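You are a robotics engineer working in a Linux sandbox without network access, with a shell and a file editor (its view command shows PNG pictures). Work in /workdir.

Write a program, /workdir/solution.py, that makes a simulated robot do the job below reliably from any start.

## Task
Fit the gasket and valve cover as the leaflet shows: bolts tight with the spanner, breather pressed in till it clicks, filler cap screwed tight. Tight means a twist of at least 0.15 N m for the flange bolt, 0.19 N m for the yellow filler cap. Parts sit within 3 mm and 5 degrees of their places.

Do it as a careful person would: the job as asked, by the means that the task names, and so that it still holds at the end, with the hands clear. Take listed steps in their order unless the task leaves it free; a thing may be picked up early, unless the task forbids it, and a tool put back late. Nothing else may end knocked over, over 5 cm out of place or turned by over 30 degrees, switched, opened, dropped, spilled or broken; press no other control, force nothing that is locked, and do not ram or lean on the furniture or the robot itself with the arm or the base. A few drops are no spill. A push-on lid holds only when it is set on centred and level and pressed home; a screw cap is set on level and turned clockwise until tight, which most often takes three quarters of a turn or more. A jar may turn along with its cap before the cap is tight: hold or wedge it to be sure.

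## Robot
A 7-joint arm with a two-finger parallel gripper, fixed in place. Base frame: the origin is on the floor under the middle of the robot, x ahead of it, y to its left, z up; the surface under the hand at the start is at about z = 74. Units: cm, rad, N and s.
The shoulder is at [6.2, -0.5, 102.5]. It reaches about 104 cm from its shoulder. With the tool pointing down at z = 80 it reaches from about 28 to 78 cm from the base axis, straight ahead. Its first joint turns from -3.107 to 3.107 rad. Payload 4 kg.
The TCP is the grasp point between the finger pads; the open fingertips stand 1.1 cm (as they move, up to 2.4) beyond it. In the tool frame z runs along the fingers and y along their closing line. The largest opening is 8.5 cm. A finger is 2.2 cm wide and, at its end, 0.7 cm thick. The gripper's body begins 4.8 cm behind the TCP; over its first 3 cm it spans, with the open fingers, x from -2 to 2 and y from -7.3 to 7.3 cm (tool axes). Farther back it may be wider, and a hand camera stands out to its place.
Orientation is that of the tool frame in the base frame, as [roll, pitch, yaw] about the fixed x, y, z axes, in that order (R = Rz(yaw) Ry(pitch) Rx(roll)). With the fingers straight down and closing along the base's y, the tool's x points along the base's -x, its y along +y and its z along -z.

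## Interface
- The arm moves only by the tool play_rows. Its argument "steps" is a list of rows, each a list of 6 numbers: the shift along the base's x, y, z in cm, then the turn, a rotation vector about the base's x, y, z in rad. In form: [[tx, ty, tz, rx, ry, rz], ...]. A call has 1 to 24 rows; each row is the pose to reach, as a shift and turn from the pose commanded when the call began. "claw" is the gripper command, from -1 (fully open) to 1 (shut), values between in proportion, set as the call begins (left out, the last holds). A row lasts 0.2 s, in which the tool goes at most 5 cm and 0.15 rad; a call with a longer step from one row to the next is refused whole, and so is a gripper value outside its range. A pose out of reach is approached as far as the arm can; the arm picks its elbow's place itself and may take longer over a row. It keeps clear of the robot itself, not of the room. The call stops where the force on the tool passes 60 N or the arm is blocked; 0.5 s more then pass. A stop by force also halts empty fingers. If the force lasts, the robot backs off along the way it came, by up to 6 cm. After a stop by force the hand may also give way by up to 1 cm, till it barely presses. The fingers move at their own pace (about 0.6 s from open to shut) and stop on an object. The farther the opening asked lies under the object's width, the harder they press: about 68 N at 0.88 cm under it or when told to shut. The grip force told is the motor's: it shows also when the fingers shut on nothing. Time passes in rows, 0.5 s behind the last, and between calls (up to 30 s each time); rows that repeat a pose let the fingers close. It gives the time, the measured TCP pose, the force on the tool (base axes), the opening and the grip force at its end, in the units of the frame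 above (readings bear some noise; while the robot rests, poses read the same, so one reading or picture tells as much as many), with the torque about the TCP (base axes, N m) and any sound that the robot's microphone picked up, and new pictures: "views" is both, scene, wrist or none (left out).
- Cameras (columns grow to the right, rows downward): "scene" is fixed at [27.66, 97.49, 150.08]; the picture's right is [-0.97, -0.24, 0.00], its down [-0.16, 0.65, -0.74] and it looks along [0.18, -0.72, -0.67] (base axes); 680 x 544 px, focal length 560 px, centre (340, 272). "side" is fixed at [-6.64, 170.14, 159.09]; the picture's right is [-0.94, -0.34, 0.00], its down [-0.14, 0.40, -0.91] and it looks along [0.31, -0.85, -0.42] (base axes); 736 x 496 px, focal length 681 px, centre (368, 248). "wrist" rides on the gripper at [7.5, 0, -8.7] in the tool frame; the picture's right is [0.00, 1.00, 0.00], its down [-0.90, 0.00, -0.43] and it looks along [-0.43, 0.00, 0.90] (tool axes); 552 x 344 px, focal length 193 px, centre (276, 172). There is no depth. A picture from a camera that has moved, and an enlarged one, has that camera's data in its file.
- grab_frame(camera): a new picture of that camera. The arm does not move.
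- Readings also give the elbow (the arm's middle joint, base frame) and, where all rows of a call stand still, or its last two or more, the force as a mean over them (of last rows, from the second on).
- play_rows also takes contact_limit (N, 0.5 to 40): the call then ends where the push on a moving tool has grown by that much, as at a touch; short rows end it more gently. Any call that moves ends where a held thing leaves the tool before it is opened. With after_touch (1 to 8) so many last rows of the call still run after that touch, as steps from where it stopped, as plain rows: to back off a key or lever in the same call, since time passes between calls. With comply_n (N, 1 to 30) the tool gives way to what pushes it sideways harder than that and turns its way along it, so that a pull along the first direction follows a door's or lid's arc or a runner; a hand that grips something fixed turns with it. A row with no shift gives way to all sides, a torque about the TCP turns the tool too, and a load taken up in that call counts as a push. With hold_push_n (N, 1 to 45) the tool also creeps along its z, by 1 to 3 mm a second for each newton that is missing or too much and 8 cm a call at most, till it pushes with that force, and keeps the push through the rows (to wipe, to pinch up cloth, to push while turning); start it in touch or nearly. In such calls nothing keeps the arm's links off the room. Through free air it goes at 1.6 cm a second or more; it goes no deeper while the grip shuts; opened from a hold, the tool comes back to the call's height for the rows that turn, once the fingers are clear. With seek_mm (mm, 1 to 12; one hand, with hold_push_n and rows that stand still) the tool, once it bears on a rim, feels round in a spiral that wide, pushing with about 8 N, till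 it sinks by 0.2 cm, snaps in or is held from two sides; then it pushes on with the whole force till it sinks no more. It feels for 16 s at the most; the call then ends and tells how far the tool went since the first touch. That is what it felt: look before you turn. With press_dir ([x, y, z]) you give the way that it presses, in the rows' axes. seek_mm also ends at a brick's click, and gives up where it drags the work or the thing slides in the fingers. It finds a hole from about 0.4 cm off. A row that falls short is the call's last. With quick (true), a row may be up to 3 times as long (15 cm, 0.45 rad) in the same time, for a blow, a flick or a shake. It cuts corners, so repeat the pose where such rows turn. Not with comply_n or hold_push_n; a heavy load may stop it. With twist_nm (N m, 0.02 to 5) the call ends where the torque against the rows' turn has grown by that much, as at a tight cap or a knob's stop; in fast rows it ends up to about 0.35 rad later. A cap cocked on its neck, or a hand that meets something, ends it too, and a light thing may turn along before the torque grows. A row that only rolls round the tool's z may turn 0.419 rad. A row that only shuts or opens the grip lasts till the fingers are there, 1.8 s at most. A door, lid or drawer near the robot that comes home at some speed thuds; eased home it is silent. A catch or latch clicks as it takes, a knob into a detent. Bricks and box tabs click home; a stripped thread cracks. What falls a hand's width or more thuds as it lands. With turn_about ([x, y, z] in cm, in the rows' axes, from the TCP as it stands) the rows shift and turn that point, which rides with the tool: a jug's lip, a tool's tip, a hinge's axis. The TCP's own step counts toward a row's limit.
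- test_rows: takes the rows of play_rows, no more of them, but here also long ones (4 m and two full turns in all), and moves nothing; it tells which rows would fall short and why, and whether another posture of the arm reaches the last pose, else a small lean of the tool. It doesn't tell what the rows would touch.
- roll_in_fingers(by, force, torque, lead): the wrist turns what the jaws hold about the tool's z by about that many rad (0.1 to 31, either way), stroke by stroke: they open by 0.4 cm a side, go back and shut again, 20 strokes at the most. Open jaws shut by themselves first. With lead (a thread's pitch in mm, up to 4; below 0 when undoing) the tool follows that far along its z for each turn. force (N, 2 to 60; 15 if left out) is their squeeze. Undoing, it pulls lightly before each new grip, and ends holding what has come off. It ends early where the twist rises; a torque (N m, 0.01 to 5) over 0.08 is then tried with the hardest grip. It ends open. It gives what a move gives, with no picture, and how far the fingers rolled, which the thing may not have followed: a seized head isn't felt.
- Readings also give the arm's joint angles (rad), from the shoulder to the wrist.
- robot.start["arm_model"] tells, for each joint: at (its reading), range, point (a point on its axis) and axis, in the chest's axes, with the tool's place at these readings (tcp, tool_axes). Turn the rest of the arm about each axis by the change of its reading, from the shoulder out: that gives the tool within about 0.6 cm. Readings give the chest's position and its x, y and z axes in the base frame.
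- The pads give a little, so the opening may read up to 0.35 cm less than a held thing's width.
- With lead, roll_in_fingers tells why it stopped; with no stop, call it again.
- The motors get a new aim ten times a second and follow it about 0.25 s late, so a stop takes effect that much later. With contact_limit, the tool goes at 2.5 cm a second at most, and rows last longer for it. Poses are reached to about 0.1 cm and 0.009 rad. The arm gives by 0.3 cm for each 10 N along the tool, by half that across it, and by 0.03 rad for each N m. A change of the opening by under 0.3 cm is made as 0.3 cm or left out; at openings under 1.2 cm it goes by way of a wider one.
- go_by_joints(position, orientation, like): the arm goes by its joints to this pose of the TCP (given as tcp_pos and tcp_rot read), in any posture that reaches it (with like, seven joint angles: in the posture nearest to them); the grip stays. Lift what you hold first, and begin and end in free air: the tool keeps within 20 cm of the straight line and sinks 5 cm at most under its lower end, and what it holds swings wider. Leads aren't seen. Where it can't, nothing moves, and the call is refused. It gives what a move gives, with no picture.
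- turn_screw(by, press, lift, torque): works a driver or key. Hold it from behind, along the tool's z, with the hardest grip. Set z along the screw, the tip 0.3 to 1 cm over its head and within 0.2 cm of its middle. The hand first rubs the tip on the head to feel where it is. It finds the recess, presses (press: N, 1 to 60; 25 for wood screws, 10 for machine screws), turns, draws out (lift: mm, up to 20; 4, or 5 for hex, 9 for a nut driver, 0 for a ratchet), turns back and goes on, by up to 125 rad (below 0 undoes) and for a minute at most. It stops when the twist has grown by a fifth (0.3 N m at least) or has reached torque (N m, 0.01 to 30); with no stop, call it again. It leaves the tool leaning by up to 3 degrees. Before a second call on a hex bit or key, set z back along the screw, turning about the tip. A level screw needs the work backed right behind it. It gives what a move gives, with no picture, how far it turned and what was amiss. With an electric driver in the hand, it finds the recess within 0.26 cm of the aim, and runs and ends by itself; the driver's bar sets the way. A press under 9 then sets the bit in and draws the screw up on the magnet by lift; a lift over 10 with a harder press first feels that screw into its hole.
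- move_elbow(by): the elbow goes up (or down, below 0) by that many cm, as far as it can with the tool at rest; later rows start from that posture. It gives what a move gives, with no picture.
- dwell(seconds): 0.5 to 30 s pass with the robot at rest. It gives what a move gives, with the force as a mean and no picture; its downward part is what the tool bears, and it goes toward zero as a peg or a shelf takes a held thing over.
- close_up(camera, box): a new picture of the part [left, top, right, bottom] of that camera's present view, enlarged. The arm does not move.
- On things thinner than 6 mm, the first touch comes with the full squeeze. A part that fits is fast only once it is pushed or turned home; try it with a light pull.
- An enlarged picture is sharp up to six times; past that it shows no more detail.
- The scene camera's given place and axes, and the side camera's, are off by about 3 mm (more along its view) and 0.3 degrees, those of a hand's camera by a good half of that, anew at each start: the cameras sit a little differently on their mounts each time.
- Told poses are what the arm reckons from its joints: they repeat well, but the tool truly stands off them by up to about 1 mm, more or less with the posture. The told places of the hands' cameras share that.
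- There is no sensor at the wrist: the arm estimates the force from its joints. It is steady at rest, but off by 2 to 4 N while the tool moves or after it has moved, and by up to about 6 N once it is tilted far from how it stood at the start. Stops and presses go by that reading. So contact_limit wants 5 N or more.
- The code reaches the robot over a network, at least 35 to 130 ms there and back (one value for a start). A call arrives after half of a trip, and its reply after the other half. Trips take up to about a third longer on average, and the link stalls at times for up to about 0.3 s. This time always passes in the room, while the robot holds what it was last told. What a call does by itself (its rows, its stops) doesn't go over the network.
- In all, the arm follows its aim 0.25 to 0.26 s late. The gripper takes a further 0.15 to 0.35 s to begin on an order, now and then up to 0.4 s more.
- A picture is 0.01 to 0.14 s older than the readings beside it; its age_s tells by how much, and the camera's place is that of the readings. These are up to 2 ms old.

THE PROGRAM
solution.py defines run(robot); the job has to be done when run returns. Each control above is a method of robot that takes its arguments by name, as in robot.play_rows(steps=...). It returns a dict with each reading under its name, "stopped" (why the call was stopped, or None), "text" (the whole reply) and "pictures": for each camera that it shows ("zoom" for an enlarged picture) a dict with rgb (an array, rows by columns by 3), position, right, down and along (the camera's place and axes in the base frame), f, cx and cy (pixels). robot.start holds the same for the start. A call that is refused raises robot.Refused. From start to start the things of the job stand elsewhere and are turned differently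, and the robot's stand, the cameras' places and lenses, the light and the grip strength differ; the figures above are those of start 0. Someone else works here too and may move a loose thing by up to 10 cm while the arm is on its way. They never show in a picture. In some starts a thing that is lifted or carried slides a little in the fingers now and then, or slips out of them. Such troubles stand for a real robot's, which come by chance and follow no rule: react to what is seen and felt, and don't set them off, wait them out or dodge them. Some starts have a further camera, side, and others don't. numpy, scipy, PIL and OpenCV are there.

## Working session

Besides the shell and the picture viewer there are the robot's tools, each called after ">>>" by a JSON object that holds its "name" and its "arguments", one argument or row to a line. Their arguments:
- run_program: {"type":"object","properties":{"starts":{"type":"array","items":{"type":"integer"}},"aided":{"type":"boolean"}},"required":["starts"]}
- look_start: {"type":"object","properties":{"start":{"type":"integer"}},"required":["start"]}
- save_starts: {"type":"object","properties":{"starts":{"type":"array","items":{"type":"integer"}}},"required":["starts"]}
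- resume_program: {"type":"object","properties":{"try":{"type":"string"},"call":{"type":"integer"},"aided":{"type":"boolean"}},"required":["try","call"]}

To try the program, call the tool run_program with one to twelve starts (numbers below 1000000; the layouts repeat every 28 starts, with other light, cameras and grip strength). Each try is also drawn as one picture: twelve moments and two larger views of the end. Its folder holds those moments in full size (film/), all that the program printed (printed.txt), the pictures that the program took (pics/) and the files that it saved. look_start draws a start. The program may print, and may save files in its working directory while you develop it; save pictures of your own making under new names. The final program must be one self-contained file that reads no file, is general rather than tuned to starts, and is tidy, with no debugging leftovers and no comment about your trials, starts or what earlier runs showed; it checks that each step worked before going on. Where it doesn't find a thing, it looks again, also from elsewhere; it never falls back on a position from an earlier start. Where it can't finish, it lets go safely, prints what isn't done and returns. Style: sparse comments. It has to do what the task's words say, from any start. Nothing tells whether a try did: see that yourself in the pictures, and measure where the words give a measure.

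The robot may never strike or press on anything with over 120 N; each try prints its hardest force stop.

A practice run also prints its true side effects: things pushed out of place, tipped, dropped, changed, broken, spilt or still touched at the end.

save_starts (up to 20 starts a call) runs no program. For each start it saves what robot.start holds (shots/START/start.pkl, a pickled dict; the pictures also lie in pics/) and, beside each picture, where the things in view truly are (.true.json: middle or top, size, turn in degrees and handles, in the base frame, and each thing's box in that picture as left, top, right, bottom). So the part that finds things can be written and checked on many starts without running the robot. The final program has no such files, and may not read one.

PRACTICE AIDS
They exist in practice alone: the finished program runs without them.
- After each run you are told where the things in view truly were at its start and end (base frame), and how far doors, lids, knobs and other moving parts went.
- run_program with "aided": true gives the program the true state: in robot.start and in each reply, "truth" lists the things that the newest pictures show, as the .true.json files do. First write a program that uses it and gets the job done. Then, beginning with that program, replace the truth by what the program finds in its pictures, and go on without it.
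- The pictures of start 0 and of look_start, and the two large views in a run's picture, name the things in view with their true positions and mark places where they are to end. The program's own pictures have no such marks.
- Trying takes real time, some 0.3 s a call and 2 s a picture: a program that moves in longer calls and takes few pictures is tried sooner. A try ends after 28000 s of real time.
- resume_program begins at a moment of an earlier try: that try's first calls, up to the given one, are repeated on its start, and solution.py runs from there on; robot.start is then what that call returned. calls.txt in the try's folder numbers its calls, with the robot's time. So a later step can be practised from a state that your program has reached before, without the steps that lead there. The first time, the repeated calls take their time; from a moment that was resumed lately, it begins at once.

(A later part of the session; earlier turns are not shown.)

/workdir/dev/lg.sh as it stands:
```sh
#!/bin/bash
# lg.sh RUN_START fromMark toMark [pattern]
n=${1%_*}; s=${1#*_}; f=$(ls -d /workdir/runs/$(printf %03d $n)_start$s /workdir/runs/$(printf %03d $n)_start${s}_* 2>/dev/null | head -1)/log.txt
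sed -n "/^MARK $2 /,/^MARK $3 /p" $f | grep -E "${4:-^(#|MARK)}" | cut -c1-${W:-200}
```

```bash
cd /workdir; cat src/f_bench.py src/d_parts.py
```

```text
# ---------------------------------------------------------------- keeping track of the bench

# What is fixed round the cylinder head, as boxes from the middle of its foot.
FIXTURES = ([((-27, -64, -5), (60, 64, 0)),
             ((-5.5, -13, 0), (5.5, 13, HEAD_HEIGHT)), ((-1.8, -11, 0), (1.8, 11, HEAD_HEIGHT + 2.6))]
            + [((x - 1, y - 1, HEAD_HEIGHT - 2), (x + 1, y + 1, HEAD_HEIGHT)) for x, y in BOLT_HOLES]
            + [((-9, -14, 0), (9, 14, 0.8)), ((-19, -8, 0), (-16, 8, 2.2)), ((-19, -10, 0), (-16, 10, 0.4)),
               ((-19, 19.5, 0), (-16, 22.5, 2.2)), ((-19, 17.7, 0), (-16, 24.3, 0.4)),
               ((-19.3, -34, 0), (-15.7, -20, 0.4)), ((-2.2, -38.5, 0), (0.2, -22.5, 0.9))]
            + [((-19.3, y - 0.5, 0), (-15.7, y + 0.5, 1.6)) for y in (-31.5, -22.5)]
            + [((-8.7, y - 31.1, 0), (6.7, y - 29.9, 1.4)) for y in (-7.4, -2, 2, 7.4)]
            + [((x - 0.45, y - 0.45, 0), (x + 0.45, y + 0.45, z)) for s in (-1, 1) for x, y, z in (
                (-17.5, 9 * s, 0.85), (-17.5, 21 + 2.4 * s, 0.85), (-17.5, -27 + 6.2 * s, 0.85),
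                (-7.7, 12.7 * s, 1.25), (7.7, 12.7 * s, 1.25))])
HOMES = {spanner: [flat([-17.5, -27, 0], -np.pi / 2)], gasket: [Pose([-1, y - 30.5, 0]) for y in (0, 1, -1, 2, -2)]}
SURVEY = ((-12, -26), (-15, 8), (-14, 42), (6, 32))
SURVEY_AGAIN = ((10, 4), (6, -18), (-19, -10), (-19, 24), (0, 20), (0, 52), (-8, -46))
OUTLOOKS = sorted(((turn, back, aside, more) for turn in (0, 0.4, -0.4, 0.9, -0.9, 1.5, -1.5, np.pi)
                   for back in (0, 0.15, -0.15, 0.3, -0.3, 0.45, 0.6, 0.8) for aside in (0, 0.2, -0.2, 0.5, -0.5, 0.7, -0.7)
                   for more in (0, 4, 9)), key=lambda o: abs(o[0]) + 2 * np.hypot(o[1], o[2]) + 0.08 * o[3])


def corners(frame, x, y):
    return frame([[i * x, j * y, 0] for i in (-1, 1) for j in (-1, 1)])


class Bench:
    """What is where, and the looking that finds it out."""

    def __init__(self, arm):
        self.arm = arm
        self.head = self.leaflet = None
        self.loose = {part: [] for part in PARTS + (stick,)}
        self.fitted = {part: [] for part in PARTS}
        self.lost = {}

    @property
    def top(self):
        return self.head.at_height(TABLE)

    def obstacles(self, *skip, extra=()):
        items = [(self.top, low - 0.1 * (X + Y), high + 0.1 * (X + Y)) for low, high in FIXTURES]
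        sheet = self.leaflet * Pose(R=rot(Y * np.arctan2(LEAFLET[0], LEAFLET[2])))
        items.insert(SHEET, (sheet, (-1.2, -LEAFLET[1] - 1.2, 0), (14, LEAFLET[1] + 1.2, np.hypot(*LEAFLET[::2]) + 1)))
        for part in PARTS:
            for pose in self.loose[part] + self.fitted[part]:
                items += part.boxes(pose) if pose not in skip else []
        return Boxes(items + list(extra))

    def hiding(self):
        return HEAD.placed(self.head) + [piece for pose in self.fitted[cover] for piece in COVER.placed(pose)]

    def go(self, goal, q, *load):
        self.arm.go(goal, self.obstacles(), q, *load)

    def look(self, target, distance, yaw=None, unlike=(), axis=ORIGIN):
        """Brings the hand camera to see target steeply, but well aside from the views unlike round axis, if it can."""
        across = np.eye(3) - np.outer(axis, axis)
        outward = heading(bearing(target - SHOULDER))
        yaw = bearing(outward) if yaw is None else yaw
        obstacles = self.obstacles()
        for turn, back, aside, more in OUTLOOKS:
            tilt = np.cross(outward, Z) * back + outward * aside
            sight = rot(tilt) @ Z
            if any(unit(across @ sight) @ unit(across @ (view.pose.p - target)) > np.cos(0.42) for view in unlike):
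                continue
            pose = self.arm.eye(target, distance + more, yaw + turn, tilt)
            q = posture(pose, 0.25)
            beam = np.array([np.r_[target + sight * d, 1.0] for d in range(7, 18, 2)])
            if q is not None and obstacles.gaps(beam).min() > 0 and obstacles.to_arm(q, hand_spheres(FULLY_OPEN)) > 2:
                self.arm.go(pose, obstacles, q)
                return True
        return False

    def balance(self, view, camera):
        rgb, seen = view.plan(self.top * Pose([-8, 0, 0]), (17, 60), 0.5)
        colour = np.median(rgb[seen], 0)
        self.arm.gain[camera] = self.arm.gain[camera] * BENCH_COLOUR * colour.sum() / colour

    def find_head(self):
        arm = self.arm
        plate = find_plate([arm.cameras["scene"], arm.cameras["wrist"]])
        for turn in (0.7, -1.4, 0.7):
            if plate is None:
                arm.play([arm.aim.turned(Z * a, SHOULDER) for a in np.linspace(0, turn, 24)], contact_limit=25)
                plate = find_plate([arm.snap(arm.pose.p, camera, 999) for camera in ("scene", "wrist")])
        if plate is None:
            raise Missing("the cylinder head was not found")
        self.head = plate.at_height(TABLE + HEAD_HEIGHT)
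        self.balance(arm.cameras["scene"], "scene")
        self.leaflet = find_leaflet(arm.snap(plate.p, "scene", 999), self.top) or self.top * Pose(13 * X)
        self.look(self.top([-12, 0, 0]), 42, self.head.yaw)
        self.balance(arm.snap(self.head.p, margin=999), "wrist")
        self.head = Fit([arm.snap(corners(self.head, 7.6, 13), margin=3)], HEAD, self.head, (2, 2, 0, 0, 0, 0.1), 2.0).pose
        pads = Shape([finger_pieces(arm.opening, Pose())[k] for k in (0, 1, 4, 5)], finger_cue)
        view = arm.snap(arm.pose(pads.points), margin=0.3)
        fingers = max((Fit([view], pads, arm.pose.shifted(d * view.pose.R[:, 2]), [0.3] * 3 + [0.005] * 3, 0.4)
                       for d in (-0.8, -0.4, 0, 0.4)), key=lambda fit: fit.quality)
        block, fits = self.top * Pose([-17.5, 0, 2.2]), []
        for turn in (1.4, 0, -1.4):
            self.look(block.p, 24, self.head.yaw + turn)
            fits.append(Fit([arm.snap(block(BLOCK.points), margin=2)], BLOCK, block, (1, 1, 0.3, 0, 0, 0.05), 0.7))
        arm.correction["wrist"], block = calibrate([fingers], fits)
        dev_log('cal', fingers.quality, *[f.quality for f in fits])  # DEV
        fit = Fit(self.ear_views(self.head), HEAD, self.head, (1, 1, 0, 0, 0, 0.05), 0.8, finest=0.15)
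        say('head', fit.pose, fit.quality, 'corr', arm.correction["wrist"], 'block', fit.pose.inv() * block)  # DEV
        if fit.quality < 0.5:
            raise Trouble("the cylinder head was not seen clearly")
        self.head = fit.pose

    def ear_views(self, frame):
        """Enlarged pictures of the four bolt holes, with the hand turned either way so that its errors cancel."""
        views = []
        for turn in (-1.4, 1.4):
            if self.look(frame.p, 30, self.head.yaw + turn, views[:1]):
                views += [self.arm.snap(frame([0.8 * x, y, 0]), margin=4) for x, y in BOLT_HOLES]
        if not views:
            raise Trouble("the cylinder head cannot be looked at")
        return views

    def pictures(self, part, pose):
        if not part.large:
            return [self.arm.snap(pose(part.shape.points), margin=1.5)]
        height = part.shape.points[:, 2].max()
        return [self.arm.snap(pose(cuboid((-7.6, 3 * s, 0), (7.6, 13 * s, height))), margin=1) for s in (-1, 1)]

    def scan(self, place):
        area = self.top * Pose([place[0], place[1], 0])
        self.look(area.p, 42, self.head.yaw)
        view = self.arm.snap(corners(area, 15, 24))
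        return {part: find(view, part, (area, (20, 28)), self.hiding()) for part in PARTS}

    def survey(self):
        scans = [self.scan(place) for place in SURVEY]
        for part in PARTS:
            middle, known = part.shape.middle, self.loose[part]
            for fit in sorted((fit for scan in scans for fit in scan[part]), key=lambda f: -f.score):
                if len(known) < part.count and all(np.linalg.norm(fit.pose(middle) - p(middle)) > 1 for p in known):
                    known.append(part.plain(fit.pose))
            dev_log(part.name, *[(np.round(f.pose.p[:2]).tolist(), round(float(f.score), 2), round(float(f.quality), 2)) for s in scans for f in s[part]])  # DEV
        say('survey', *[dev_err(part, pose) for part in PARTS for pose in self.loose[part]])  # DEV

    def measure(self, part, guess):
        """The pose of a part that lies near guess, from two or three sides; None if it is not there."""
        views, middle, slim = [], part.shape.middle, part.breadth < 3
        hiding = self.hiding() if guess(middle)[2] < self.head.p[2] - 2 else []
        for sides in (1, 2, 3):
            look = partial(self.look, guess(middle), 26 if part.large else 20, unlike=views)
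            if look(axis=guess.R[:, 0] * slim) or look():
                views += self.pictures(part, guess)
            if not views:
                break
            score, other = match(views, part, self.obstacles()) if sides == 3 else (0, None)
            fit = identify(views, part, [guess, other] if score > 0.05 else [guess], hiding)
            say('measure', part.name, sides, fit.quality, float(score), dev_err(part, fit.pose))  # DEV
            if fit.quality > 0.35:
                guess = part.plain(fit.pose)
            if sides > 1 and fit.quality > part.sure - 0.15 * (score > 0.12):
                return self.at_rest(part, guess, views, hiding)
        return None

    def at_rest(self, part, pose, views, hiding):
        """The usual way of lying that is nearest to pose, unless the part seems to be propped on something."""
        rest = min((flat(pose.p * (X + Y), pose.yaw) * r for r in part.rests), key=partial(part.apart, pose))
        rest = part.plain(Fit(views, part.shape, rest, part.freedom, 0.3, hiding).pose)
        propped = part.large or self.obstacles().gaps(carried(rest, part.specks)).min() < -0.2
        say('rest', part.apart(pose, rest), propped, dev_err(part, rest))  # DEV
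        return rest if part.apart(pose, rest) < (0.25 if part.round else 0.6) + 0.4 * (not propped) else pose

    def overviews(self, target, radius, distance, axis=ORIGIN):
        views = []
        for _ in range(3):
            if self.look(target, distance, unlike=views, axis=axis):
                views.append(self.arm.snap(circle(target, radius)))
        return views

    def search(self, part, place):
        """Looks round a place for a part that may lie any way up and on top of anything."""
        above = np.r_[place[:2], TABLE + 40]
        target = above - Z * (min(self.obstacles().hit(above, -Z[None])[0][0], 40) - 1)
        views, rejected = self.overviews(target, 24 if part.large else 19, 42), []
        while views and len(rejected) < 3:
            score, guess = match(views, part, self.obstacles(extra=rejected))
            say('search', part.name, len(views), float(score), guess, dev_err(part, guess))  # DEV
            if score < (0.04 if part in (bolt, cover) else 0.1):
                break
            pose = self.measure(part, guess)
            if pose:
                return pose
            rejected.append((guess, part.shape.points.min(0), part.shape.points.max(0)))
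        if views and part is spanner:
            self.search_askew(views)
        return None

    def search_askew(self, views):
        score, guess = match(views, stick, self.obstacles())
        say('stick', float(score), guess, dev_err(stick, guess))  # DEV
        if score > 0.4:
            score, guess = match(views + self.overviews(guess.p, 17, 30, guess.R[:, 0]), stick, self.obstacles())
            say('stick2', float(score), guess, dev_err(stick, guess))  # DEV
        if score > stick.sure:
            self.loose[stick] = [guess]
            raise Askew("the spanner does not lie flat")

    def locate(self, part, guess=None):
        """Where a loose part lies now. If it is not at guess, it is looked for nearby and then all over."""
        if guess:
            self.loose[part].remove(guess)
            self.lost[part] = guess(part.shape.middle)
        pose = guess and self.measure(part, guess)
        last = self.lost.get(part, self.head.p)
        places = [last] + [self.top([x, y, 0]) for x, y in SURVEY + SURVEY_AGAIN]
        for place in sorted(places, key=lambda p: np.linalg.norm(p - last)):
            pose = pose or self.search(part, place)
        if not pose:
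            raise Missing("the %s was not found" % part.name)
        self.lost.pop(part, None)
        self.loose[part] = [other for other in self.loose[part] if part.apart(other, pose) > 1] + [pose]
        return pose


# ---------------------------------------------------------------- how the things look

BENCH_COLOUR = np.array([0.430, 0.333, 0.237])


def ramp(x, zero, one):
    return np.clip((x - zero) / (one - zero), 0, 1)


def hues(rgb):
    """Logarithms of red over green and of green over blue."""
    c = np.log(cv2.GaussianBlur(rgb.astype(np.float32), (0, 0), 0.6) + 3)
    return c[..., 0] - c[..., 1], c[..., 1] - c[..., 2]


def greenness(rgb):
    u, v = hues(rgb)
    return v - u


def brightness(rgb):
    level = cv2.GaussianBlur(rgb.astype(np.float32).mean(-1), (0, 0), 0.5)
    return level / (np.percentile(level[::4, ::4], 75) + 1)


def green_cue(rgb):
    u, v = hues(rgb)
    return ramp(u, -0.12, -0.35) * (v > -0.05)


def yellow_cue(rgb):
    u, v = hues(rgb)
    return ramp(1 - 1.5 * np.exp(-v), 0.0, 0.3) * ramp(v - 1.3 * u, 0.02, 0.2)


def grey_cue(rgb):
    u, v = hues(rgb)
    return ramp(np.abs(u) + np.abs(v), 0.5, 0.15)


def steel_cue(rgb):
    """Grey, and a shade greener than the cover's alloy."""
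    return grey_cue(rgb) * (1 + 15 * np.clip(cv2.blur(greenness(rgb), (3, 3)), -0.05, 0.06))


def metal_cue(rgb):
    return grey_cue(rgb) * ramp(brightness(rgb), 0.25, 0.5)


def black_cue(rgb):
    return grey_cue(rgb) * ramp(brightness(rgb), 0.95, 0.65)


def cork_cue(rgb):
    u, v = hues(rgb)
    return ramp(u + v, 0.66, 0.82) * ramp(v - u, 0.0, 0.1) * ramp(v - u, 0.5, 0.35)


def hole_cue(rgb):
    return -1.2 * np.log(brightness(rgb) + 0.35)


def dark_cue(rgb):
    u, v = hues(rgb)
    return 2 * hole_cue(rgb) - np.abs(u) - np.abs(v)


def finger_cue(rgb):
    return 2.0 * np.dstack(hues(rgb) + (0.5 * np.log(brightness(rgb) + 0.5),))


def any_edge(rgb):
    return 3.5 * np.dstack(hues(rgb) + (np.log(brightness(rgb) + 0.4),))


# ---------------------------------------------------------------- the things' shapes, in cm

def finger_pieces(width, pose):
    h, tip, pieces = width / 2, fingertip(width), []
    arc = np.linspace(0, np.pi / 2, 5)
    edge = [(s * (0.65 + 0.45 * np.cos(a)), tip - 0.45 + 0.45 * np.sin(a)) for s in (-1, 1) for a in arc]
    edge += [(-1.1, tip - 3.75), (1.1, tip - 3.75)]
    for side in (np.array([1, -1, 1]), np.ones(3)):
        pieces += [side * [(x, y, z) for x, z in edge for y in (h, h + 0.65)],
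                   side * np.vstack([cuboid((-0.75, h + 0.6, tip - 4), (0.75, h + 1.3, tip - 1.2)),
                                     cuboid((-0.75, h + 0.6, tip - 4), (0.75, h + 1.1, tip - 0.65))]),
                   side * cuboid((-1.4, h + 0.1, tip - 6.5), (1.4, h + 3.3, tip - 4.2)),
                   side * cuboid((-2.0, h + 0.1, tip - 8.0), (2.0, h + 1.4, tip - 3.8))]
    return [pose(piece) for piece in pieces]


BOLT_HOLES = np.array([[-6.4, 9.5], [6.4, -5.5], [-6.4, -9.5], [6.4, 5.5]])


def ears(low, high, radius=1.15):
    return [np.vstack([post(x, y, [(low, radius), (high, radius)], 24),
                       cuboid((0.7 * x, y - 0.95, low), (x, y + 0.95, high))]) for x, y in BOLT_HOLES]


HEAD_HEIGHT = 7.8
HEAD = Shape([cuboid((-5.5, -13, -6.5), (5.5, 13, 0), 0.2)] + ears(-2.0, 0, 1.12), metal_cue,
             [circle([x, y, 0], 0.37) for x, y in BOLT_HOLES], hole_cue)

GASKET_THICK = 0.3
GASKET = Shape([cuboid((-5.4, -12.9, 0), (-4.05, 12.9, 0.3)) * s for s in ([1, 1, 1], [-1, 1, 1])]
               + [cuboid((-5.4, 11.35, 0), (5.4, 12.9, 0.3)) * s for s in ([1, 1, 1], [1, -1, 1])]
               + ears(0, 0.3, 1.17), any_edge)

BOSS_HEIGHT = 3.4
FILLER = np.array([0.0, 8.1, 4.4])
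GROMMET = np.array([0.0, -8.6, 4.0])
COVER = Shape([cuboid((-4.55, -11.8, 0), (4.55, 11.8, 3.4), 0.2), cuboid((-5.4, -12.9, 0), (5.4, 12.9, 0.5), 0.15),
               cuboid((-2, -4.3, 3), (2, 3.7, 5.4), 0.2), post(*FILLER[:2], [(3, 2.1), (FILLER[2], 2.05)])]
              + ears(0, BOSS_HEIGHT, 1.12), metal_cue,
              [circle([x, y, BOSS_HEIGHT], 0.39) for x, y in BOLT_HOLES] + [circle(GROMMET, 1.03)], hole_cue)
COVER_BELOW = Shape(COVER.pieces, metal_cue, [circle([x, y, 0], 0.39) for x, y in BOLT_HOLES], hole_cue)

# A bolt's x runs from the underside of its flange to its tip, the breather's from its shoulder down its spigot.
BOLT = Shape([rod([(-0.82, 0.574), (-0.1, 0.574)], 6), rod([(-0.12, 0.66), (0, 0.66)]),
              rod([(0, 0.28), (4.2, 0.28), (4.3, 0.19)])], yellow_cue)
BOLT_HEAD = Shape(BOLT.pieces[:2], yellow_cue)
BREATHER = Shape([rod([(-2.0, 0.92), (0, 0.92)]), rod([(0, 0.585), (1.05, 0.585), (1.2, 0.47)]),
                  rod([(-3.0, 0.43), (-1.9, 0.43)]), rod([(-3.4, 0.41), (-2.97, 0.515)])], dark_cue)

CAP_RIM = np.array([(2.4 + 0.2 * np.cos(6 * a)) * heading(a) for a in np.radians(np.arange(-30, 31, 6))] + [(0, 0, 0)])
CAP = Shape([np.vstack([CAP_RIM + Z * 1.02, CAP_RIM + Z * 2.08]) @ rot(Z * k * np.pi / 3) for k in range(6)]
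            + [cuboid((-2.14, -0.56, 2), (2.14, 0.56, 3.38), 0.2), post(0, 0, [(0, 1.35), (0.25, 1.58), (1.1, 1.58)])],
            yellow_cue)


def face(outline):
    return np.array([(x, y, 0.0) for x, y in outline])


# The spanner's sides mirror the bench, so only its top counts. Its origin lies between the jaws, its shaft along -x.
JAW_ANGLE = np.radians(15)
JAWS = [face(o) * [1, s, 1] @ rot(Z * JAW_ANGLE).T for s in (-1, 1) for o in (
    [(-1.24, 0), (-1.24, 0.54), (-0.47, 1.02), (-0.47, 0)], [(-0.47, 0.3), (-0.47, 1.02), (-0.22, 0.52)],
    [(-0.47, 0.52), (-0.47, 1.02), (0.24, 1.06), (0.82, 0.77), (0.89, 0.52)])]
SPANNER = Shape(JAWS + [face([(-14.1, -0.3), (-14.1, 0.3), (-1.1, 0.5), (-1.1, -0.5)]), circle([-14.8, 0, 0], 0.77)],
                steel_cue)

# All that can be told of a spanner that stands on edge or leans on something.
STICK = Shape([rod([(-8.2, 0.6), (8.2, 0.6)], 8)])

# The leaflet's upper corner, from the middle of its foot.
LEAFLET = np.array([12.7, 21.0, 27.7])

BLOCK = Shape(rims=[circle([0, y, 0], 0.35) for y in (-6, -2, 2, 6)], rim_cue=hole_cue)

TABLE = 74.0
FLAT_FREEDOM = (1.0, 1.0, 0, 0, 0, 0.25)
ABOUT, OVER = Pose(R=rot(Z * np.pi)), Pose(R=rot(X * np.pi))


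class Part:
    """A loose thing: its shape, what makes it stand out, how well it must fit, and the ways it usually lies."""

    def __init__(self, name, shape, cue, sure, rests, count=1):
        self.name, self.shape, self.cue, self.sure, self.rests, self.count = name, shape, cue, sure, rests, count
        _, self.breadth, self.size = np.sort(np.ptp(shape.points, axis=0))
        self.large = self.size > 20
        self.round = shape in (BOLT, BREATHER, STICK)
        self.freedom = np.add(FLAT_FREEDOM, (0, 0, 0, 0.4 * (shape is BOLT), 0, 0))
        self.askew = self.freedom + (0, 0, 0.3, 0.08 * (shape not in (SPANNER, BREATHER)), 0.08, 0)
        self.skin, self.normals = skin(shape.pieces, 240 if self.large else 120)
        self.specks = np.column_stack([self.skin, np.zeros(len(self.skin))])

    def twins(self, pose):
        """The poses in which it would show much the same outline."""
        turns = np.arange(12) * np.pi / 6 if self.shape is CAP else (0, np.pi)
        sides = (Pose(), OVER) if self.shape in (CAP, SPANNER, COVER) else (Pose(),)
        middle = Pose(0.25 * Z if self.shape is COVER else self.shape.middle * (X + Z))
        return [pose * middle * side * Pose(R=rot(Z * a)) * middle.inv() for side in sides for a in turns]

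    def plain(self, pose):
        """The pose without a roll that makes no difference or cannot be seen."""
        if self.shape is GASKET:
            return pose if pose.R[2, 2] > 0 else pose * Pose(GASKET_THICK * Z) * OVER
        if not self.round and self.shape is not SPANNER:
            return pose
        x = pose.R[:, 0]
        y = unit(np.cross(Z, x) + 1e-6 * pose.R[:, 1]) * (1 if self.round else np.sign(pose.R[2, 2]))
        return Pose(pose.p, np.column_stack([x, y, np.cross(x, y)]))

    def apart(self, a, b):
        """How far the thing's ends lie apart between two poses."""
        points = self.shape.points * (X if self.round else 1)
        return np.linalg.norm(a(points) - b(points), axis=1).max()

    def boxes(self, pose):
        return [(pose, piece.min(0), piece.max(0)) for piece in self.shape.pieces + self.shape.rims[-1:]]


gasket = Part("gasket", GASKET, cork_cue, 0.55, [Pose(Z * (TABLE + z)) for z in (1.4, HEAD_HEIGHT, 0)])
cover = Part("cover", COVER, metal_cue, 0.5, [Pose(Z * TABLE)])
bolt = Part("bolt", BOLT, yellow_cue, 0.7, [Pose(Z * (TABLE + 0.66), rot(Y * 0.09))], len(BOLT_HOLES))
spanner = Part("spanner", SPANNER, grey_cue, 0.55,
               [Pose(Z * (TABLE + z)) * side for z in (2.03, 0.48) for side in (Pose(), OVER)])
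breather = Part("breather", BREATHER, black_cue, 0.6, [Pose(Z * (TABLE + 0.93))])
cap = Part("filler cap", CAP, yellow_cue, 0.75, [Pose(Z * TABLE)])
stick = Part("spanner", STICK, None, 0.48, [Pose(Z * (TABLE + 0.6), rot(X * 0.55))])
PARTS = (gasket, cover, bolt, spanner, breather, cap)


def upturned(part, pose):
    return part is cover and pose.R[2, 2] < -0.4
```

```bash
cd /workdir; cat src/b_arm.py; grep -n "PLATE" src/*.py; cat dev/t1.py; cat exp/drill2.py
```

```text
# ---------------------------------------------------------------- the arm's shape

SHOULDER = np.array([6.0, 0.0, 102.47])
UPPER_ARM = np.array([0.0, -1.18, 42.07])
FOREARM = np.array([0.0, 1.30, 31.44])
HAND_LENGTH = 30.94
JOINT_LOW = np.array([-3.05, -2.19, -3.05, 0.08, -3.05, -2.04, -3.05])
JOINT_HIGH = np.array([3.05, 2.19, 3.05, 2.53, 3.05, 2.04, 3.05])
LEVERS = np.array([70, 70, 40, 50, 35, 35, 12])
FULLY_OPEN = 8.5
GIVE = 0.03  # cm for each newton along the tool


class Trouble(Exception):
    """A step went wrong and may be tried again."""


class Missing(Trouble):
    """A thing was looked for all over, in vain."""


class Askew(Trouble):
    """The spanner stands on edge or leans on something."""


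def fingertip(width):
    """How far the fingertips stand beyond the TCP at this opening."""
    return np.sqrt(5.71 ** 2 - (width / 2 - 0.62) ** 2) - 3.32


def forward(q):
    R = rot(Z * q[0]) @ rot(Y * q[1])
    elbow = SHOULDER + R @ UPPER_ARM
    R = R @ rot(-Z * q[2]) @ rot(Y * q[3])
    wrist = elbow + R @ FOREARM
    R = R @ rot(-Z * q[4]) @ rot(Y * q[5]) @ rot(Z * (np.pi - q[6]))
    return elbow, wrist, Pose(wrist + R[:, 2] * HAND_LENGTH, R)


def inverse(pose, swivel):
    """The postures that reach pose with the third joint at swivel."""
    w = pose.p - pose.R[:, 2] * HAND_LENGTH - SHOULDER
    twist = rot(-Z * swivel)
    u = UPPER_ARM @ twist
    k = (w @ w - u @ u - FOREARM @ FOREARM) / 2 - u[1] * FOREARM[1]
    k /= FOREARM[2] * np.hypot(u[0], u[2])
    if abs(k) > 1:
        return []
    bend = np.arctan2(u[0], u[2]) + np.arccos(k)
    lower = twist @ rot(Y * bend)
    v = UPPER_ARM + lower @ FOREARM
    out = w[0] ** 2 + w[1] ** 2 - v[1] ** 2
    if out <= 0:
        return []
    q1 = bearing(w) - np.arctan2(v[1], np.sqrt(out))
    q2 = np.arctan2(np.sqrt(out), w[2]) - np.arctan2(v[0], v[2])
    W = (rot(Z * q1) @ rot(Y * q2) @ lower).T @ pose.R
    q5, q6 = -np.arctan2(W[1, 2], W[0, 2]), np.arccos(np.clip(W[2, 2], -1, 1))
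    q7 = np.pi - np.arctan2(W[2, 1], -W[2, 0])
    return [wrap(np.array([q1, q2, swivel, bend, q5 + flip, sign * q6, q7 + flip]))
            for flip, sign in ((0, 1), (np.pi, -1))]


def slack(q):
    return min((q - JOINT_LOW).min(), (JOINT_HIGH - q).min())


def awkwardness(q):
    room = np.minimum(q - JOINT_LOW, JOINT_HIGH - q)
    return (0.6 * abs(q[2]) + 12 * np.sum(np.maximum(0.45 - room, 0) ** 2)
            + 30 * max(0.3 - abs(q[5]), 0) ** 2 + 0.15 * abs(q[4]))


def posture(pose, margin=0.12):
    """The easiest posture for pose, or None."""
    best = None
    for swivel in (0, 0.35, -0.35, 0.7, -0.7, 1.1, -1.1):
        if best is not None and awkwardness(best) < 0.6 * abs(swivel):
            break
        for q in inverse(pose, swivel):
            if slack(q) > margin and (best is None or awkwardness(q) < awkwardness(best)):
                best = q
    return best


def follow(q, poses, margin=0.06):
    """The posture after passing through poses from q, or None where a joint runs out."""
    for pose in poses:
        options = inverse(pose, q[2])
        if not options:
            return None
        nearest = min(options, key=lambda o: np.abs(o - q).max())
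        if np.abs(nearest - q).max() > 1.0 or slack(nearest) < margin:
            return None
        q = nearest
    return q


def straightened(q0, q1, depth=3):
    """Postures on from q0 to q1, between which joint moves keep the tool near the straight line."""
    q, aim = (q0 + q1) / 2, (forward(q0)[2].p + forward(q1)[2].p) / 2
    if not depth or (np.linalg.norm(forward(q)[2].p - aim) < 3.5 and np.abs(q1 - q0)[:6].max() < 1.5):
        return [q1]
    for _ in range(5):
        p = forward(q)[2].p
        J = np.column_stack([(forward(q + 1e-4 * e)[2].p - p) / 1e-4 for e in np.eye(7)])
        q = np.clip(q + J.T @ np.linalg.solve(J @ J.T + 30 * np.eye(3), aim - p), JOINT_LOW + 0.2, JOINT_HIGH - 0.2)
    return straightened(q0, q, depth - 1) + straightened(q, q1, depth - 1)


def between(a, b, n):
    d, v = b.p - a.p, rotvec(b.R @ a.R.T)
    return [a.turned(v * k / n).shifted(d * k / n) for k in range(1, n + 1)]


def stepped(a, b, step, turn):
    n = max(np.linalg.norm(b.p - a.p) / step, np.linalg.norm(rotvec(b.R @ a.R.T)) / turn, 1)
    return between(a, b, int(np.ceil(n)))


def balls(xs, ys, zs, radius):
    points = np.stack(np.meshgrid(xs, ys, zs), -1).reshape(-1, 3)
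    return np.column_stack([points, np.full(len(points), radius)])


def carried(pose, spheres):
    return np.column_stack([pose(spheres[:, :3]), spheres[:, 3]])


HAND_BODY = np.vstack([
    balls([0], [-2, 0, 2], [-6.8], 2.1), balls([0], [0], [-9.5, -12], 4.0),
    balls([0], [0], [-16, -20, -24, -28], 4.9), balls([8.1], [0], [-10], 2.1),
    balls([5.5], [0], [-11.3], 1.2), balls([-5], [0], [-9.4, -11], 2.2),
    balls([5.5], [-3, 0, 3], [-16.5, -19], 2.6)])


@lru_cache(maxsize=64)
def hand_spheres(width):
    """Spheres (x, y, z, radius) that fill the hand, in the tool frame."""
    h, tip, sides = width / 2, fingertip(width), np.array([-1, 1])
    knuckle, hinge = np.array([h + 2.5, tip - 5.0]), np.array([5.5 + 0.25 * h, -6.4])
    parts = [HAND_BODY,
             balls(np.linspace(-0.77, 0.77, 5), sides * (h + 0.33), tip - np.arange(0.33, 3.8, 0.45), 0.33),
             balls([-0.4, 0.4], sides * (h + 0.95), tip - np.arange(1.05, 4, 0.5), 0.37),
             balls([-1.2, 0, 1.2], sides * (h + 0.8), [tip - 4.5, tip - 5.7], 0.8)]
    for t in np.linspace(0, 1, 5):
        y, z = knuckle + t * (hinge - knuckle)
        parts.append(balls(sides * (0.6 + 0.4 * t), sides * y, [z], 0.85 + 0.25 * t))
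    parts.append(balls([-0.8, 0.8], sides * (4.5 + 0.35 * h), [-8.2], 1.4))
    return np.vstack(parts)


class Boxes:
    """Obstacles, each given as a frame and two opposite corners in it."""

    def __init__(self, items):
        self.centre = np.array([f((np.array(lo) + hi) / 2) for f, lo, hi in items])
        self.half = np.array([(np.array(hi) - lo) / 2 for _, lo, hi in items])
        self.R = np.array([f.R for f, _, _ in items])

    def gaps(self, spheres, first=0):
        d = np.abs((spheres[None, :, :3] - self.centre[:, None]) @ self.R) - self.half[:, None]
        d = np.linalg.norm(np.maximum(d, 0), axis=2) + np.minimum(d.max(2), 0)
        return d[first:].min(0) - spheres[:, 3]

    def hit(self, origin, rays):
        """How far each ray goes till it meets a box, and which box that is."""
        depth, which = np.full(rays.shape[:-1], np.inf), np.full(rays.shape[:-1], -1)
        for k, (centre, half, R) in enumerate(zip(self.centre, self.half, self.R)):
            slope = 1 / (rays @ R + 1e-9)
            middle, reach = (centre - origin) @ R * slope, half * np.abs(slope)
            enter, leave = (middle - reach).max(-1), (middle + reach).min(-1)
            nearer = (enter > 0) & (enter <= leave) & (enter < depth)
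            depth[nearer], which[nearer] = enter[nearer], k
        return depth, which

    def to_arm(self, q, spheres):
        elbow, wrist, tool = forward(q)
        links = np.column_stack([np.linspace(elbow, wrist, 7), np.full(7, 6.0)])
        return self.gaps(np.vstack([carried(tool, spheres), links])).min()


# ---------------------------------------------------------------- moving and looking

class Arm:
    def __init__(self, robot):
        self.robot, self.heard, self.dropped = robot, "", False
        self.note(robot.start)
        self.aim = self.pose
        self.cameras = {name: View(p) for name, p in robot.start["pictures"].items()}
        self.told_mount = self.pose.inv() * self.cameras["wrist"].told
        self.correction = {name: Pose() for name in self.cameras}
        self.gain = {name: np.ones(3) for name in self.cameras}

    @property
    def mount(self):
        return self.told_mount * self.correction["wrist"]

    def note(self, reply):
        self.reply = reply
        self.pose = Pose(reply["tcp_pos"], Rotation.from_euler("xyz", reply["tcp_rot"]).as_matrix())
        self.q = np.array(reply["joint angles"])
        self.opening = reply["opening"]
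        self.heard += reply["text"].partition("heard:")[2].partition("\n")[0]
        self.dropped |= "left the tool" in reply["text"]
        self.force, self.torque = np.array(reply["ft_force"]), np.array(reply["torque"])
        return reply

    def call(self, name, **arguments):
        reply = self.note(getattr(self.robot, name)(**arguments))
        self.aim = self.pose
        return reply["stopped"]

    def play(self, poses, **options):
        """Runs through poses, one to a row where they are near enough; returns why it stopped, or None."""
        poses = [p for a, b in zip([self.aim] + poses, poses) for p in stepped(a, b, 4.5, 0.14)]
        for first in range(0, len(poses), 24):
            part = poses[first:first + 24]
            steps = [np.r_[p.p - self.aim.p, rotvec(p.R @ self.aim.R.T)].tolist() for p in part]
            reply = self.note(self.robot.play_rows(steps=steps, **options))
            self.aim = part[-1]
            short = "out of reach" in reply["text"]
            if reply["stopped"] or short or "seek_mm" in options:
                self.aim = self.pose
            elif "hold_push_n" in options:
                self.aim = self.aim.at_height(self.pose.p[2] - GIVE * options["hold_push_n"])
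            if reply["stopped"] or short:
                return reply["stopped"] or "out of reach"
        return None

    def line(self, goal, step=2.5, turn=0.12, **options):
        return self.play(stepped(self.aim, goal, step, turn) + [goal], **options)

    def shift(self, d, **options):
        return self.line(self.aim.shifted(d), **options)

    def lift(self, goal, **options):
        """Rises to goal in as many pulls as it takes: at full stretch the shoulder barely lifts a load."""
        for _ in range(5):
            stop = self.line(goal, **options)
            if not stop or "blocked" not in stop:
                return stop
        return stop if goal.p[2] - self.pose.p[2] > 2 else None

    @property
    def roll(self):
        """The upright hand's yaw, counted from where its camera points away from the shoulder."""
        return wrap(self.pose.yaw - bearing(self.pose.p - SHOULDER))

    def roll_to(self, roll, **options):
        angles = np.linspace(0, roll - self.roll, int(abs(roll - self.roll) / 0.138) + 2)
        return self.play([self.aim.turned(Z * a) for a in np.r_[angles[1:], angles[-1]]], **options)

    def settle(self, goal, tip=(0, 0, 2), **options):
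        """Goes to goal and trims the aim until the point tip of the tool is there."""
        stop = self.line(goal, **options)
        for _ in range(2):
            miss = goal(tip) - self.pose(tip)
            if stop or np.abs(miss).max() < 0.06:
                break
            stop = self.play([self.aim.shifted(np.clip(miss, -0.2, 0.2))] * 2)
        return stop

    def grip(self, width):
        self.play([self.aim] * 3, claw=float(np.clip(1 - 2 * width / FULLY_OPEN, -1, 1)))
        return self.opening

    def swing(self, goal, q):
        angles = Rotation.from_matrix(goal.R).as_euler("xyz")
        try:
            stop = self.call("go_by_joints", position=goal.p.tolist(), orientation=angles.tolist(), like=q.tolist())
            self.aim = self.pose if stop else goal
        except self.robot.Refused as refusal:
            say("refused", refusal, self.q, q)  # DEV
            way = np.linspace(self.q, q, int(np.abs(q - self.q).sum() / 0.04) + 2)
            stop = self.play([forward(at)[2] for at in way[1:]] + [goal], contact_limit=25)
        if stop:
            raise Trouble("the arm was stopped on its way: %s" % stop)

    def route(self, goal, q, obstacles, spheres):
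        """A clear way that rises at either end as far as needed, as (first pose, postures, last pose); or None."""
        def raised(pose, at, height):
            inwards = -heading(bearing(pose.p - SHOULDER))
            for pull in (0, 0.25, -0.25, 0.6):
                up = pose.shifted(height * (Z + pull * inwards))
                there = follow(at, between(pose, up, 3), 0.02) if height else at
                if there is not None:
                    return height, up, there, obstacles.to_arm(there, spheres)
            return None

        starts, ends = ([r for r in (raised(p, at, h) for h in (0, 5, 10, 16, 24, 32)) if r]
                        for p, at in ((self.aim, self.q), (goal, q)))
        routes = sorted(((a, b) for a in starts for b in ends), key=lambda r: r[0][0] + r[1][0] + 99 * (r[0][3] < -0.3))
        for (_, start, q0, gap0), (_, end, q1, gap1) in routes:
            stops = straightened(q0, q1)
            way = [at for a, b in zip([q0] + stops, stops)
                   for at in np.linspace(a, b, int((np.abs(b - a) * LEVERS).max() / 2) + 2)]
            gone = 0.3 * np.arange(len(way))
            wanted = np.minimum(3.0, np.minimum(gap0 + gone, gap1 + gone[::-1]) - 0.3)
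            if all(obstacles.to_arm(at, spheres) >= gap for at, gap in zip(way, wanted)):
                return start, stops if np.abs(q1 - q0).max() > 0.25 else [], end
        return None

    def go(self, goal, obstacles, q, load=np.zeros((0, 4))):
        """Travels to goal, to arrive in the posture q."""
        spheres = np.vstack([hand_spheres(round(self.opening, 1)), load])
        for _ in range(3):
            route = self.route(goal, q, obstacles, spheres)
            if route or self.shift(4 * Z, contact_limit=25):
                break
        if not route:
            raise Trouble("there is no clear way for the arm")
        start, stops, end = route
        if start.p[2] > self.aim.p[2] + 1 and self.lift(start):
            raise Trouble("the arm could not rise")
        for at in stops:
            self.swing(end if at is stops[-1] else forward(at)[2], at)
        if not stops and self.line(end) or end.p[2] > goal.p[2] + 1 and self.line(goal):
            raise Trouble("the arm was stopped on its way")
        if np.linalg.norm(self.pose.p - goal.p) > 0.5 or np.linalg.norm(rotvec(self.pose.R @ goal.R.T)) > 0.05:
            raise Trouble("the arm did not reach its pose")

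    def snap(self, points, camera="wrist", margin=0.0):
        """An enlarged picture that shows the points with margin (cm) around them."""
        view = self.cameras[camera]
        view.pose = self.pose * self.mount if camera == "wrist" else view.told * self.correction[camera]
        points = np.atleast_2d(points)
        uv = np.clip(view.project(points) + 0.5, 0, view.size)
        pad = margin * view.f / max(((points - view.pose.p) @ view.pose.R[:, 2]).min(), 3)
        low, high = uv.min(0) - pad, uv.max(0) + pad
        half = view.size * np.clip(((high - low) / view.size).max(), 1 / 6, 1) / 2
        middle = np.clip((low + high) / 2, half, view.size - half)
        box = [int(round(v)) for v in np.r_[middle - half, middle + half]]
        reply = self.robot.close_up(camera=camera, box=box)
        view = View(reply["pictures"]["zoom"], self.correction[camera])
        view.rgb = np.clip(view.rgb * self.gain[camera], 0, 255).astype(np.uint8)
        view.tool, view.opening = self.pose, self.opening
        dev_picture(reply, view, camera)  # DEV
        return view

    def eye(self, target, distance, yaw, tilt):
        """The tool pose from which the hand camera sees target clear of the fingers, tilted from straight above."""
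        ahead = 0.14
        sight = np.array([-np.sin(ahead), 0, np.cos(ahead)])
        pose = down(ORIGIN, yaw).turned(np.cross(heading(yaw), Z) * ahead).turned(tilt)
        return pose.shifted(target - pose(self.mount.p + distance * sight))
src/c_match.py:6:NOTHING, BENCH, SHEET, PLATE = -1, 0, 1, 8  # places among the known things; the cylinder head comes before its plate
src/c_match.py:62:        alike = (which != BENCH) & (which < {cap: NOTHING, gasket: SHEET + 1, cover: PLATE}.get(part, np.inf))
exec(open('/workdir/dev/st.py').read())
import time
print=_print
print(len(HOLDS[cover]),len(HOLDS[gasket]))
for run,mark,c,yaw,tilt in (('35_85','8',[61.8,51.9,77.1],57,0.08),('35_94','9',[54.3,26.8,77.7],-12,0.2)):
  for dy in (0,180):
    OUT=[];j=state(run,mark);b,h=j.bench,j.hand
    b.loose[cover]=[flat(c,np.radians(yaw+dy))*OVER*Pose(-COVER.middle)]
    h.blocked=[];h.part=None;b.lost={}
    t=time.time()
    try: j.lay_cover()
    except Trouble as e: print('T',e)
    print([o for o in OUT if o[:4] in('asid','gras','rake','draw')],time.time()-t)
_steps = dev_steps
def dev_steps(job, steps):
    hand, rng, done = job.hand, DEV['rng'], {}
    def drill(part, i):
        st = dict(dropped=False)
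        def step():
            if done.get(part, 0) < i or job.bench.fitted[part] or job.fell_home(part): return
            goals = [job.seat(part).shifted(Z * (part is gasket))]
            if not hand.part: hand.take(part, towards(goals))
            for _ in range(6 * (not st["dropped"])):
                INJECT[part.name] = 0.5
                try: hand.carry(goals)
                finally: st['dropped'], INJECT[part.name] = INJECT[part.name] == 0, 0
                hand.hover([hand.origin])
            done[part] = i + 1
        return 'drill %s' % part.name, step
    DEV['done'] = done
    def lay(part, name, step):
        def f():
            if hand.part: hand.let_go()
            if not job.bench.fitted[part]: step()
        return name, f
    return _steps(job, steps[:2] + [drill(gasket, i) for i in range(NG)] + [lay(gasket, *steps[2])] + [drill(cover, i) for i in range(NC)] + [lay(cover, *steps[3])])
NG, NC = 3, 4
def dev_end(undone):
    from itertools import groupby
    builtins.print({p.name[:3]: n for p, n in DEV['done'].items()}, undone[:1], '; '.join('%s x%d' % (k.replace('the ', ''), len(list(g))) for k, g in groupby(t for t in DEV['troubles'] if 'slipped' not in t)))
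```

```bash
cd /workdir; W=170 dev/lg.sh 36_84 0 400 'grasp|measure|hover|gasket|rake|stop' | tail -40; ls runs/*036* 2>/dev/null | head; ls runs | tail -3
```

```text
# hover <[-0.02, -0.04, 0.0] [-0.0, -0.0, -0.0]> 0.83
227 474.5 play {'contact_limit': 10} [57.48, 8.46, 85.3] [3.129, -0.084, 1.552] F [-0.9, -0.1, 8.9] T [-0.11, 0.0, 0.07] o 2.32 0.1   settle/grasp q [0.117, 0.679, 0.007,
228 475.4 play {} [57.46, 8.46, 85.29] [3.124, -0.084, 1.553] F [0.0, 0.0, 11.5] T [-0.18, 0.01, 0.08] o 2.32 0.7   settle/grasp q [0.117, 0.675, 0.007, 1.552, -0.11, 0.8
229 476.4 play {} [57.46, 8.46, 85.28] [3.119, -0.084, 1.553] F [0.3, -0.1, 14.1] T [-0.17, -0.06, 0.11] o 2.32 0.5   settle/grasp q [0.117, 0.674, 0.007, 1.557, -0.11, 0
230 477.6 play {'claw': 0.47} [57.45, 8.46, 85.28] [3.119, -0.084, 1.553] F [0.1, -0.2, 14.7] T [-0.17, -0.07, 0.07] o 2.32 0.6  ['mean force: [0.14, -0.01, 14.73]'] grip
231 478.8 play {} [57.22, 8.45, 88.55] [3.134, -0.086, 1.552] F [-0.5, -2.1, -2.2] T [0.29, -0.16, 0.17] o 2.28 0.2   grasp/take q [0.113, 0.632, 0.003, 1.511, -0.103, 0.
PRINT drill gasket: the gasket was not gripped
# TROUBLE drill gasket the gasket was not gripped
MARK 3rrrrrrr 232 drill gasket cpu 100
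PIC 95 wrist ['pictures', 'measure', 'locate', 'locate']
PIC 96 wrist ['pictures', 'measure', 'locate', 'locate']
# measure gasket 1 0.93 0.0 gas(0,-1,-2;5)
PIC 97 wrist ['pictures', 'measure', 'locate', 'locate']
PIC 98 wrist ['pictures', 'measure', 'locate', 'locate']
# measure gasket 2 0.92 0.0 gas(0,-1,-1;5)
MARK stuck 238 drill gasket cpu 102
# rake gasket [-0.0, -5.0, 0.0] [0.0, 0.0, -1.0]
242 508.4 play {'contact_limit': 6} [58.0, 13.86, 85.44] [-3.141, -0.004, 0.234] F [0.9, -0.3, 2.7] T [0.07, 0.18, 0.07] o 0.0 58.3 stopped in row 10: the force on the to
# 242 508.4 play {'contact_limit': 6} [58.0, 13.86, 85.44] [-3.141, -0.004, 0.234] F [0.9, -0.3, 2.7] T [0.07, 0.18, 0.07] o 0.0 58.3 stopped in row 10: the force on the 
PIC 99 wrist ['pictures', 'measure', 'locate', 'locate']
PIC 100 wrist ['pictures', 'measure', 'locate', 'locate']
# measure gasket 1 0.36 0.0 gas(1,51,2;5)
PIC 101 wrist ['pictures', 'measure', 'locate', 'locate']
PIC 102 wrist ['pictures', 'measure', 'locate', 'locate']
# measure gasket 2 0.4 0.0 gas(0,47,4;5)
PIC 103 wrist ['pictures', 'measure', 'locate', 'locate']
PIC 104 wrist ['pictures', 'measure', 'locate', 'locate']
# measure gasket 3 0.92 0.26 gas(-1,0,-1;5)
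255 546.9 play {'claw': 0.29} [57.41, -0.75, 97.13] [-2.639, -0.125, 0.073] F [1.8, -1.2, 0.2] T [0.16, 0.04, 0.26] o 3.0 0.0  ['mean force: [1.86, -1.25, 0.08]'] grip/gr
# grasp gasket 10 1.0 3.0 <[4.72, 0.0, 2.29] [127.3, -127.3, 0.0]>
PIC 105 wrist ['pictures', 'confirm', 'grasp', 'take']
PIC 106 wrist ['pictures', 'confirm', 'grasp', 'take']
# hover <[-0.03, -0.01, 0.0] [-0.0, -0.0, -0.0]> 0.78
259 556.9 play {'contact_limit': 10} [66.92, 12.56, 86.23] [-3.14, 0.093, -1.585] F [0.3, 0.1, 1.2] T [-0.17, 0.14, 0.08] o 3.0 0.5 stopped in row 3: the force on the too
# 259 556.9 play {'contact_limit': 10} [66.92, 12.56, 86.23] [-3.14, 0.093, -1.585] F [0.3, 0.1, 1.2] T [-0.17, 0.14, 0.08] o 3.0 0.5 stopped in row 3: the force on the t
260 558.1 play {'claw': 0.29} [66.94, 12.57, 86.24] [-3.138, 0.094, -1.585] F [0.9, 0.3, 0.4] T [-0.18, 0.13, 0.08] o 3.0 0.3  ['mean force: [0.68, 0.25, 0.62]'] grip/gra
261 559.2 play {} [66.92, 12.56, 90.22] [-3.138, 0.094, -1.585] F [0.4, -1.5, -0.8] T [0.25, -0.06, 0.08] o 3.0 0.0   grasp/take q [0.173, 0.845, 0.04, 1.028, -0.127, 1.2
PRINT drill gasket: the gasket was not gripped
# TROUBLE drill gasket the gasket was not gripped
PRINT Not done: drill gasket, drill gasket, lay the gasket, drill cover, drill cover, drill cover, drill cover, lay the cover
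runs/036_start84:
calls.txt
film
film.png
fits.pkl
log.txt
pics
printed.txt
solution.py
state_0.txt
036_start92
036_start94
036_start95
```

```bash
cd /workdir; python3 dev/pv.py 36_84 103-106 L3 -raw 2>&1 | tail -3; W=150 dev/lg.sh 36_84 0 400 '# grasp|TROUBLE|rake|aside' | tail -30
```

```text
# grasp gasket 0 0.0 3.0 <[-4.72, 4.3, 2.29] [127.3, -127.3, 0.0]>
# TROUBLE drill gasket the gasket slipped out of the fingers
# grasp gasket 1 0.0 3.0 <[-4.72, -4.3, 2.29] [127.3, 127.3, 0.0]>
# TROUBLE drill gasket the gasket slipped out of the fingers
# grasp gasket 31 2.0 2.25 <[-4.72, -4.3, 2.46] [127.3, 127.3, 0.0]>
# TROUBLE drill gasket the gasket was not gripped
# grasp gasket 28 2.0 2.25 <[-4.72, 4.3, 2.46] [127.3, -127.3, 0.0]>
# TROUBLE drill gasket the gasket was not gripped
# grasp gasket 10 1.0 3.0 <[4.72, 0.0, 2.29] [127.3, -127.3, 0.0]>
# TROUBLE drill gasket the gasket was not gripped
# rake gasket [-0.0, -5.0, 0.0] [0.0, 0.0, -1.0]
# grasp gasket 10 1.0 3.0 <[4.72, 0.0, 2.29] [127.3, -127.3, 0.0]>
# TROUBLE drill gasket the gasket was not gripped
# grasp gasket 11 1.0 3.0 <[4.72, 0.0, 2.29] [127.3, 127.3, 0.0]>
# TROUBLE drill gasket the gasket was not gripped
# grasp gasket 31 2.0 2.25 <[-4.72, -4.3, 2.46] [127.3, 127.3, 0.0]>
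# TROUBLE drill gasket the gasket was not gripped
# rake gasket [-0.0, -5.0, 0.0] [0.0, 0.0, -1.0]
# grasp gasket 10 1.0 3.0 <[4.72, 0.0, 2.29] [127.3, -127.3, 0.0]>
# TROUBLE drill gasket the gasket was not gripped
```

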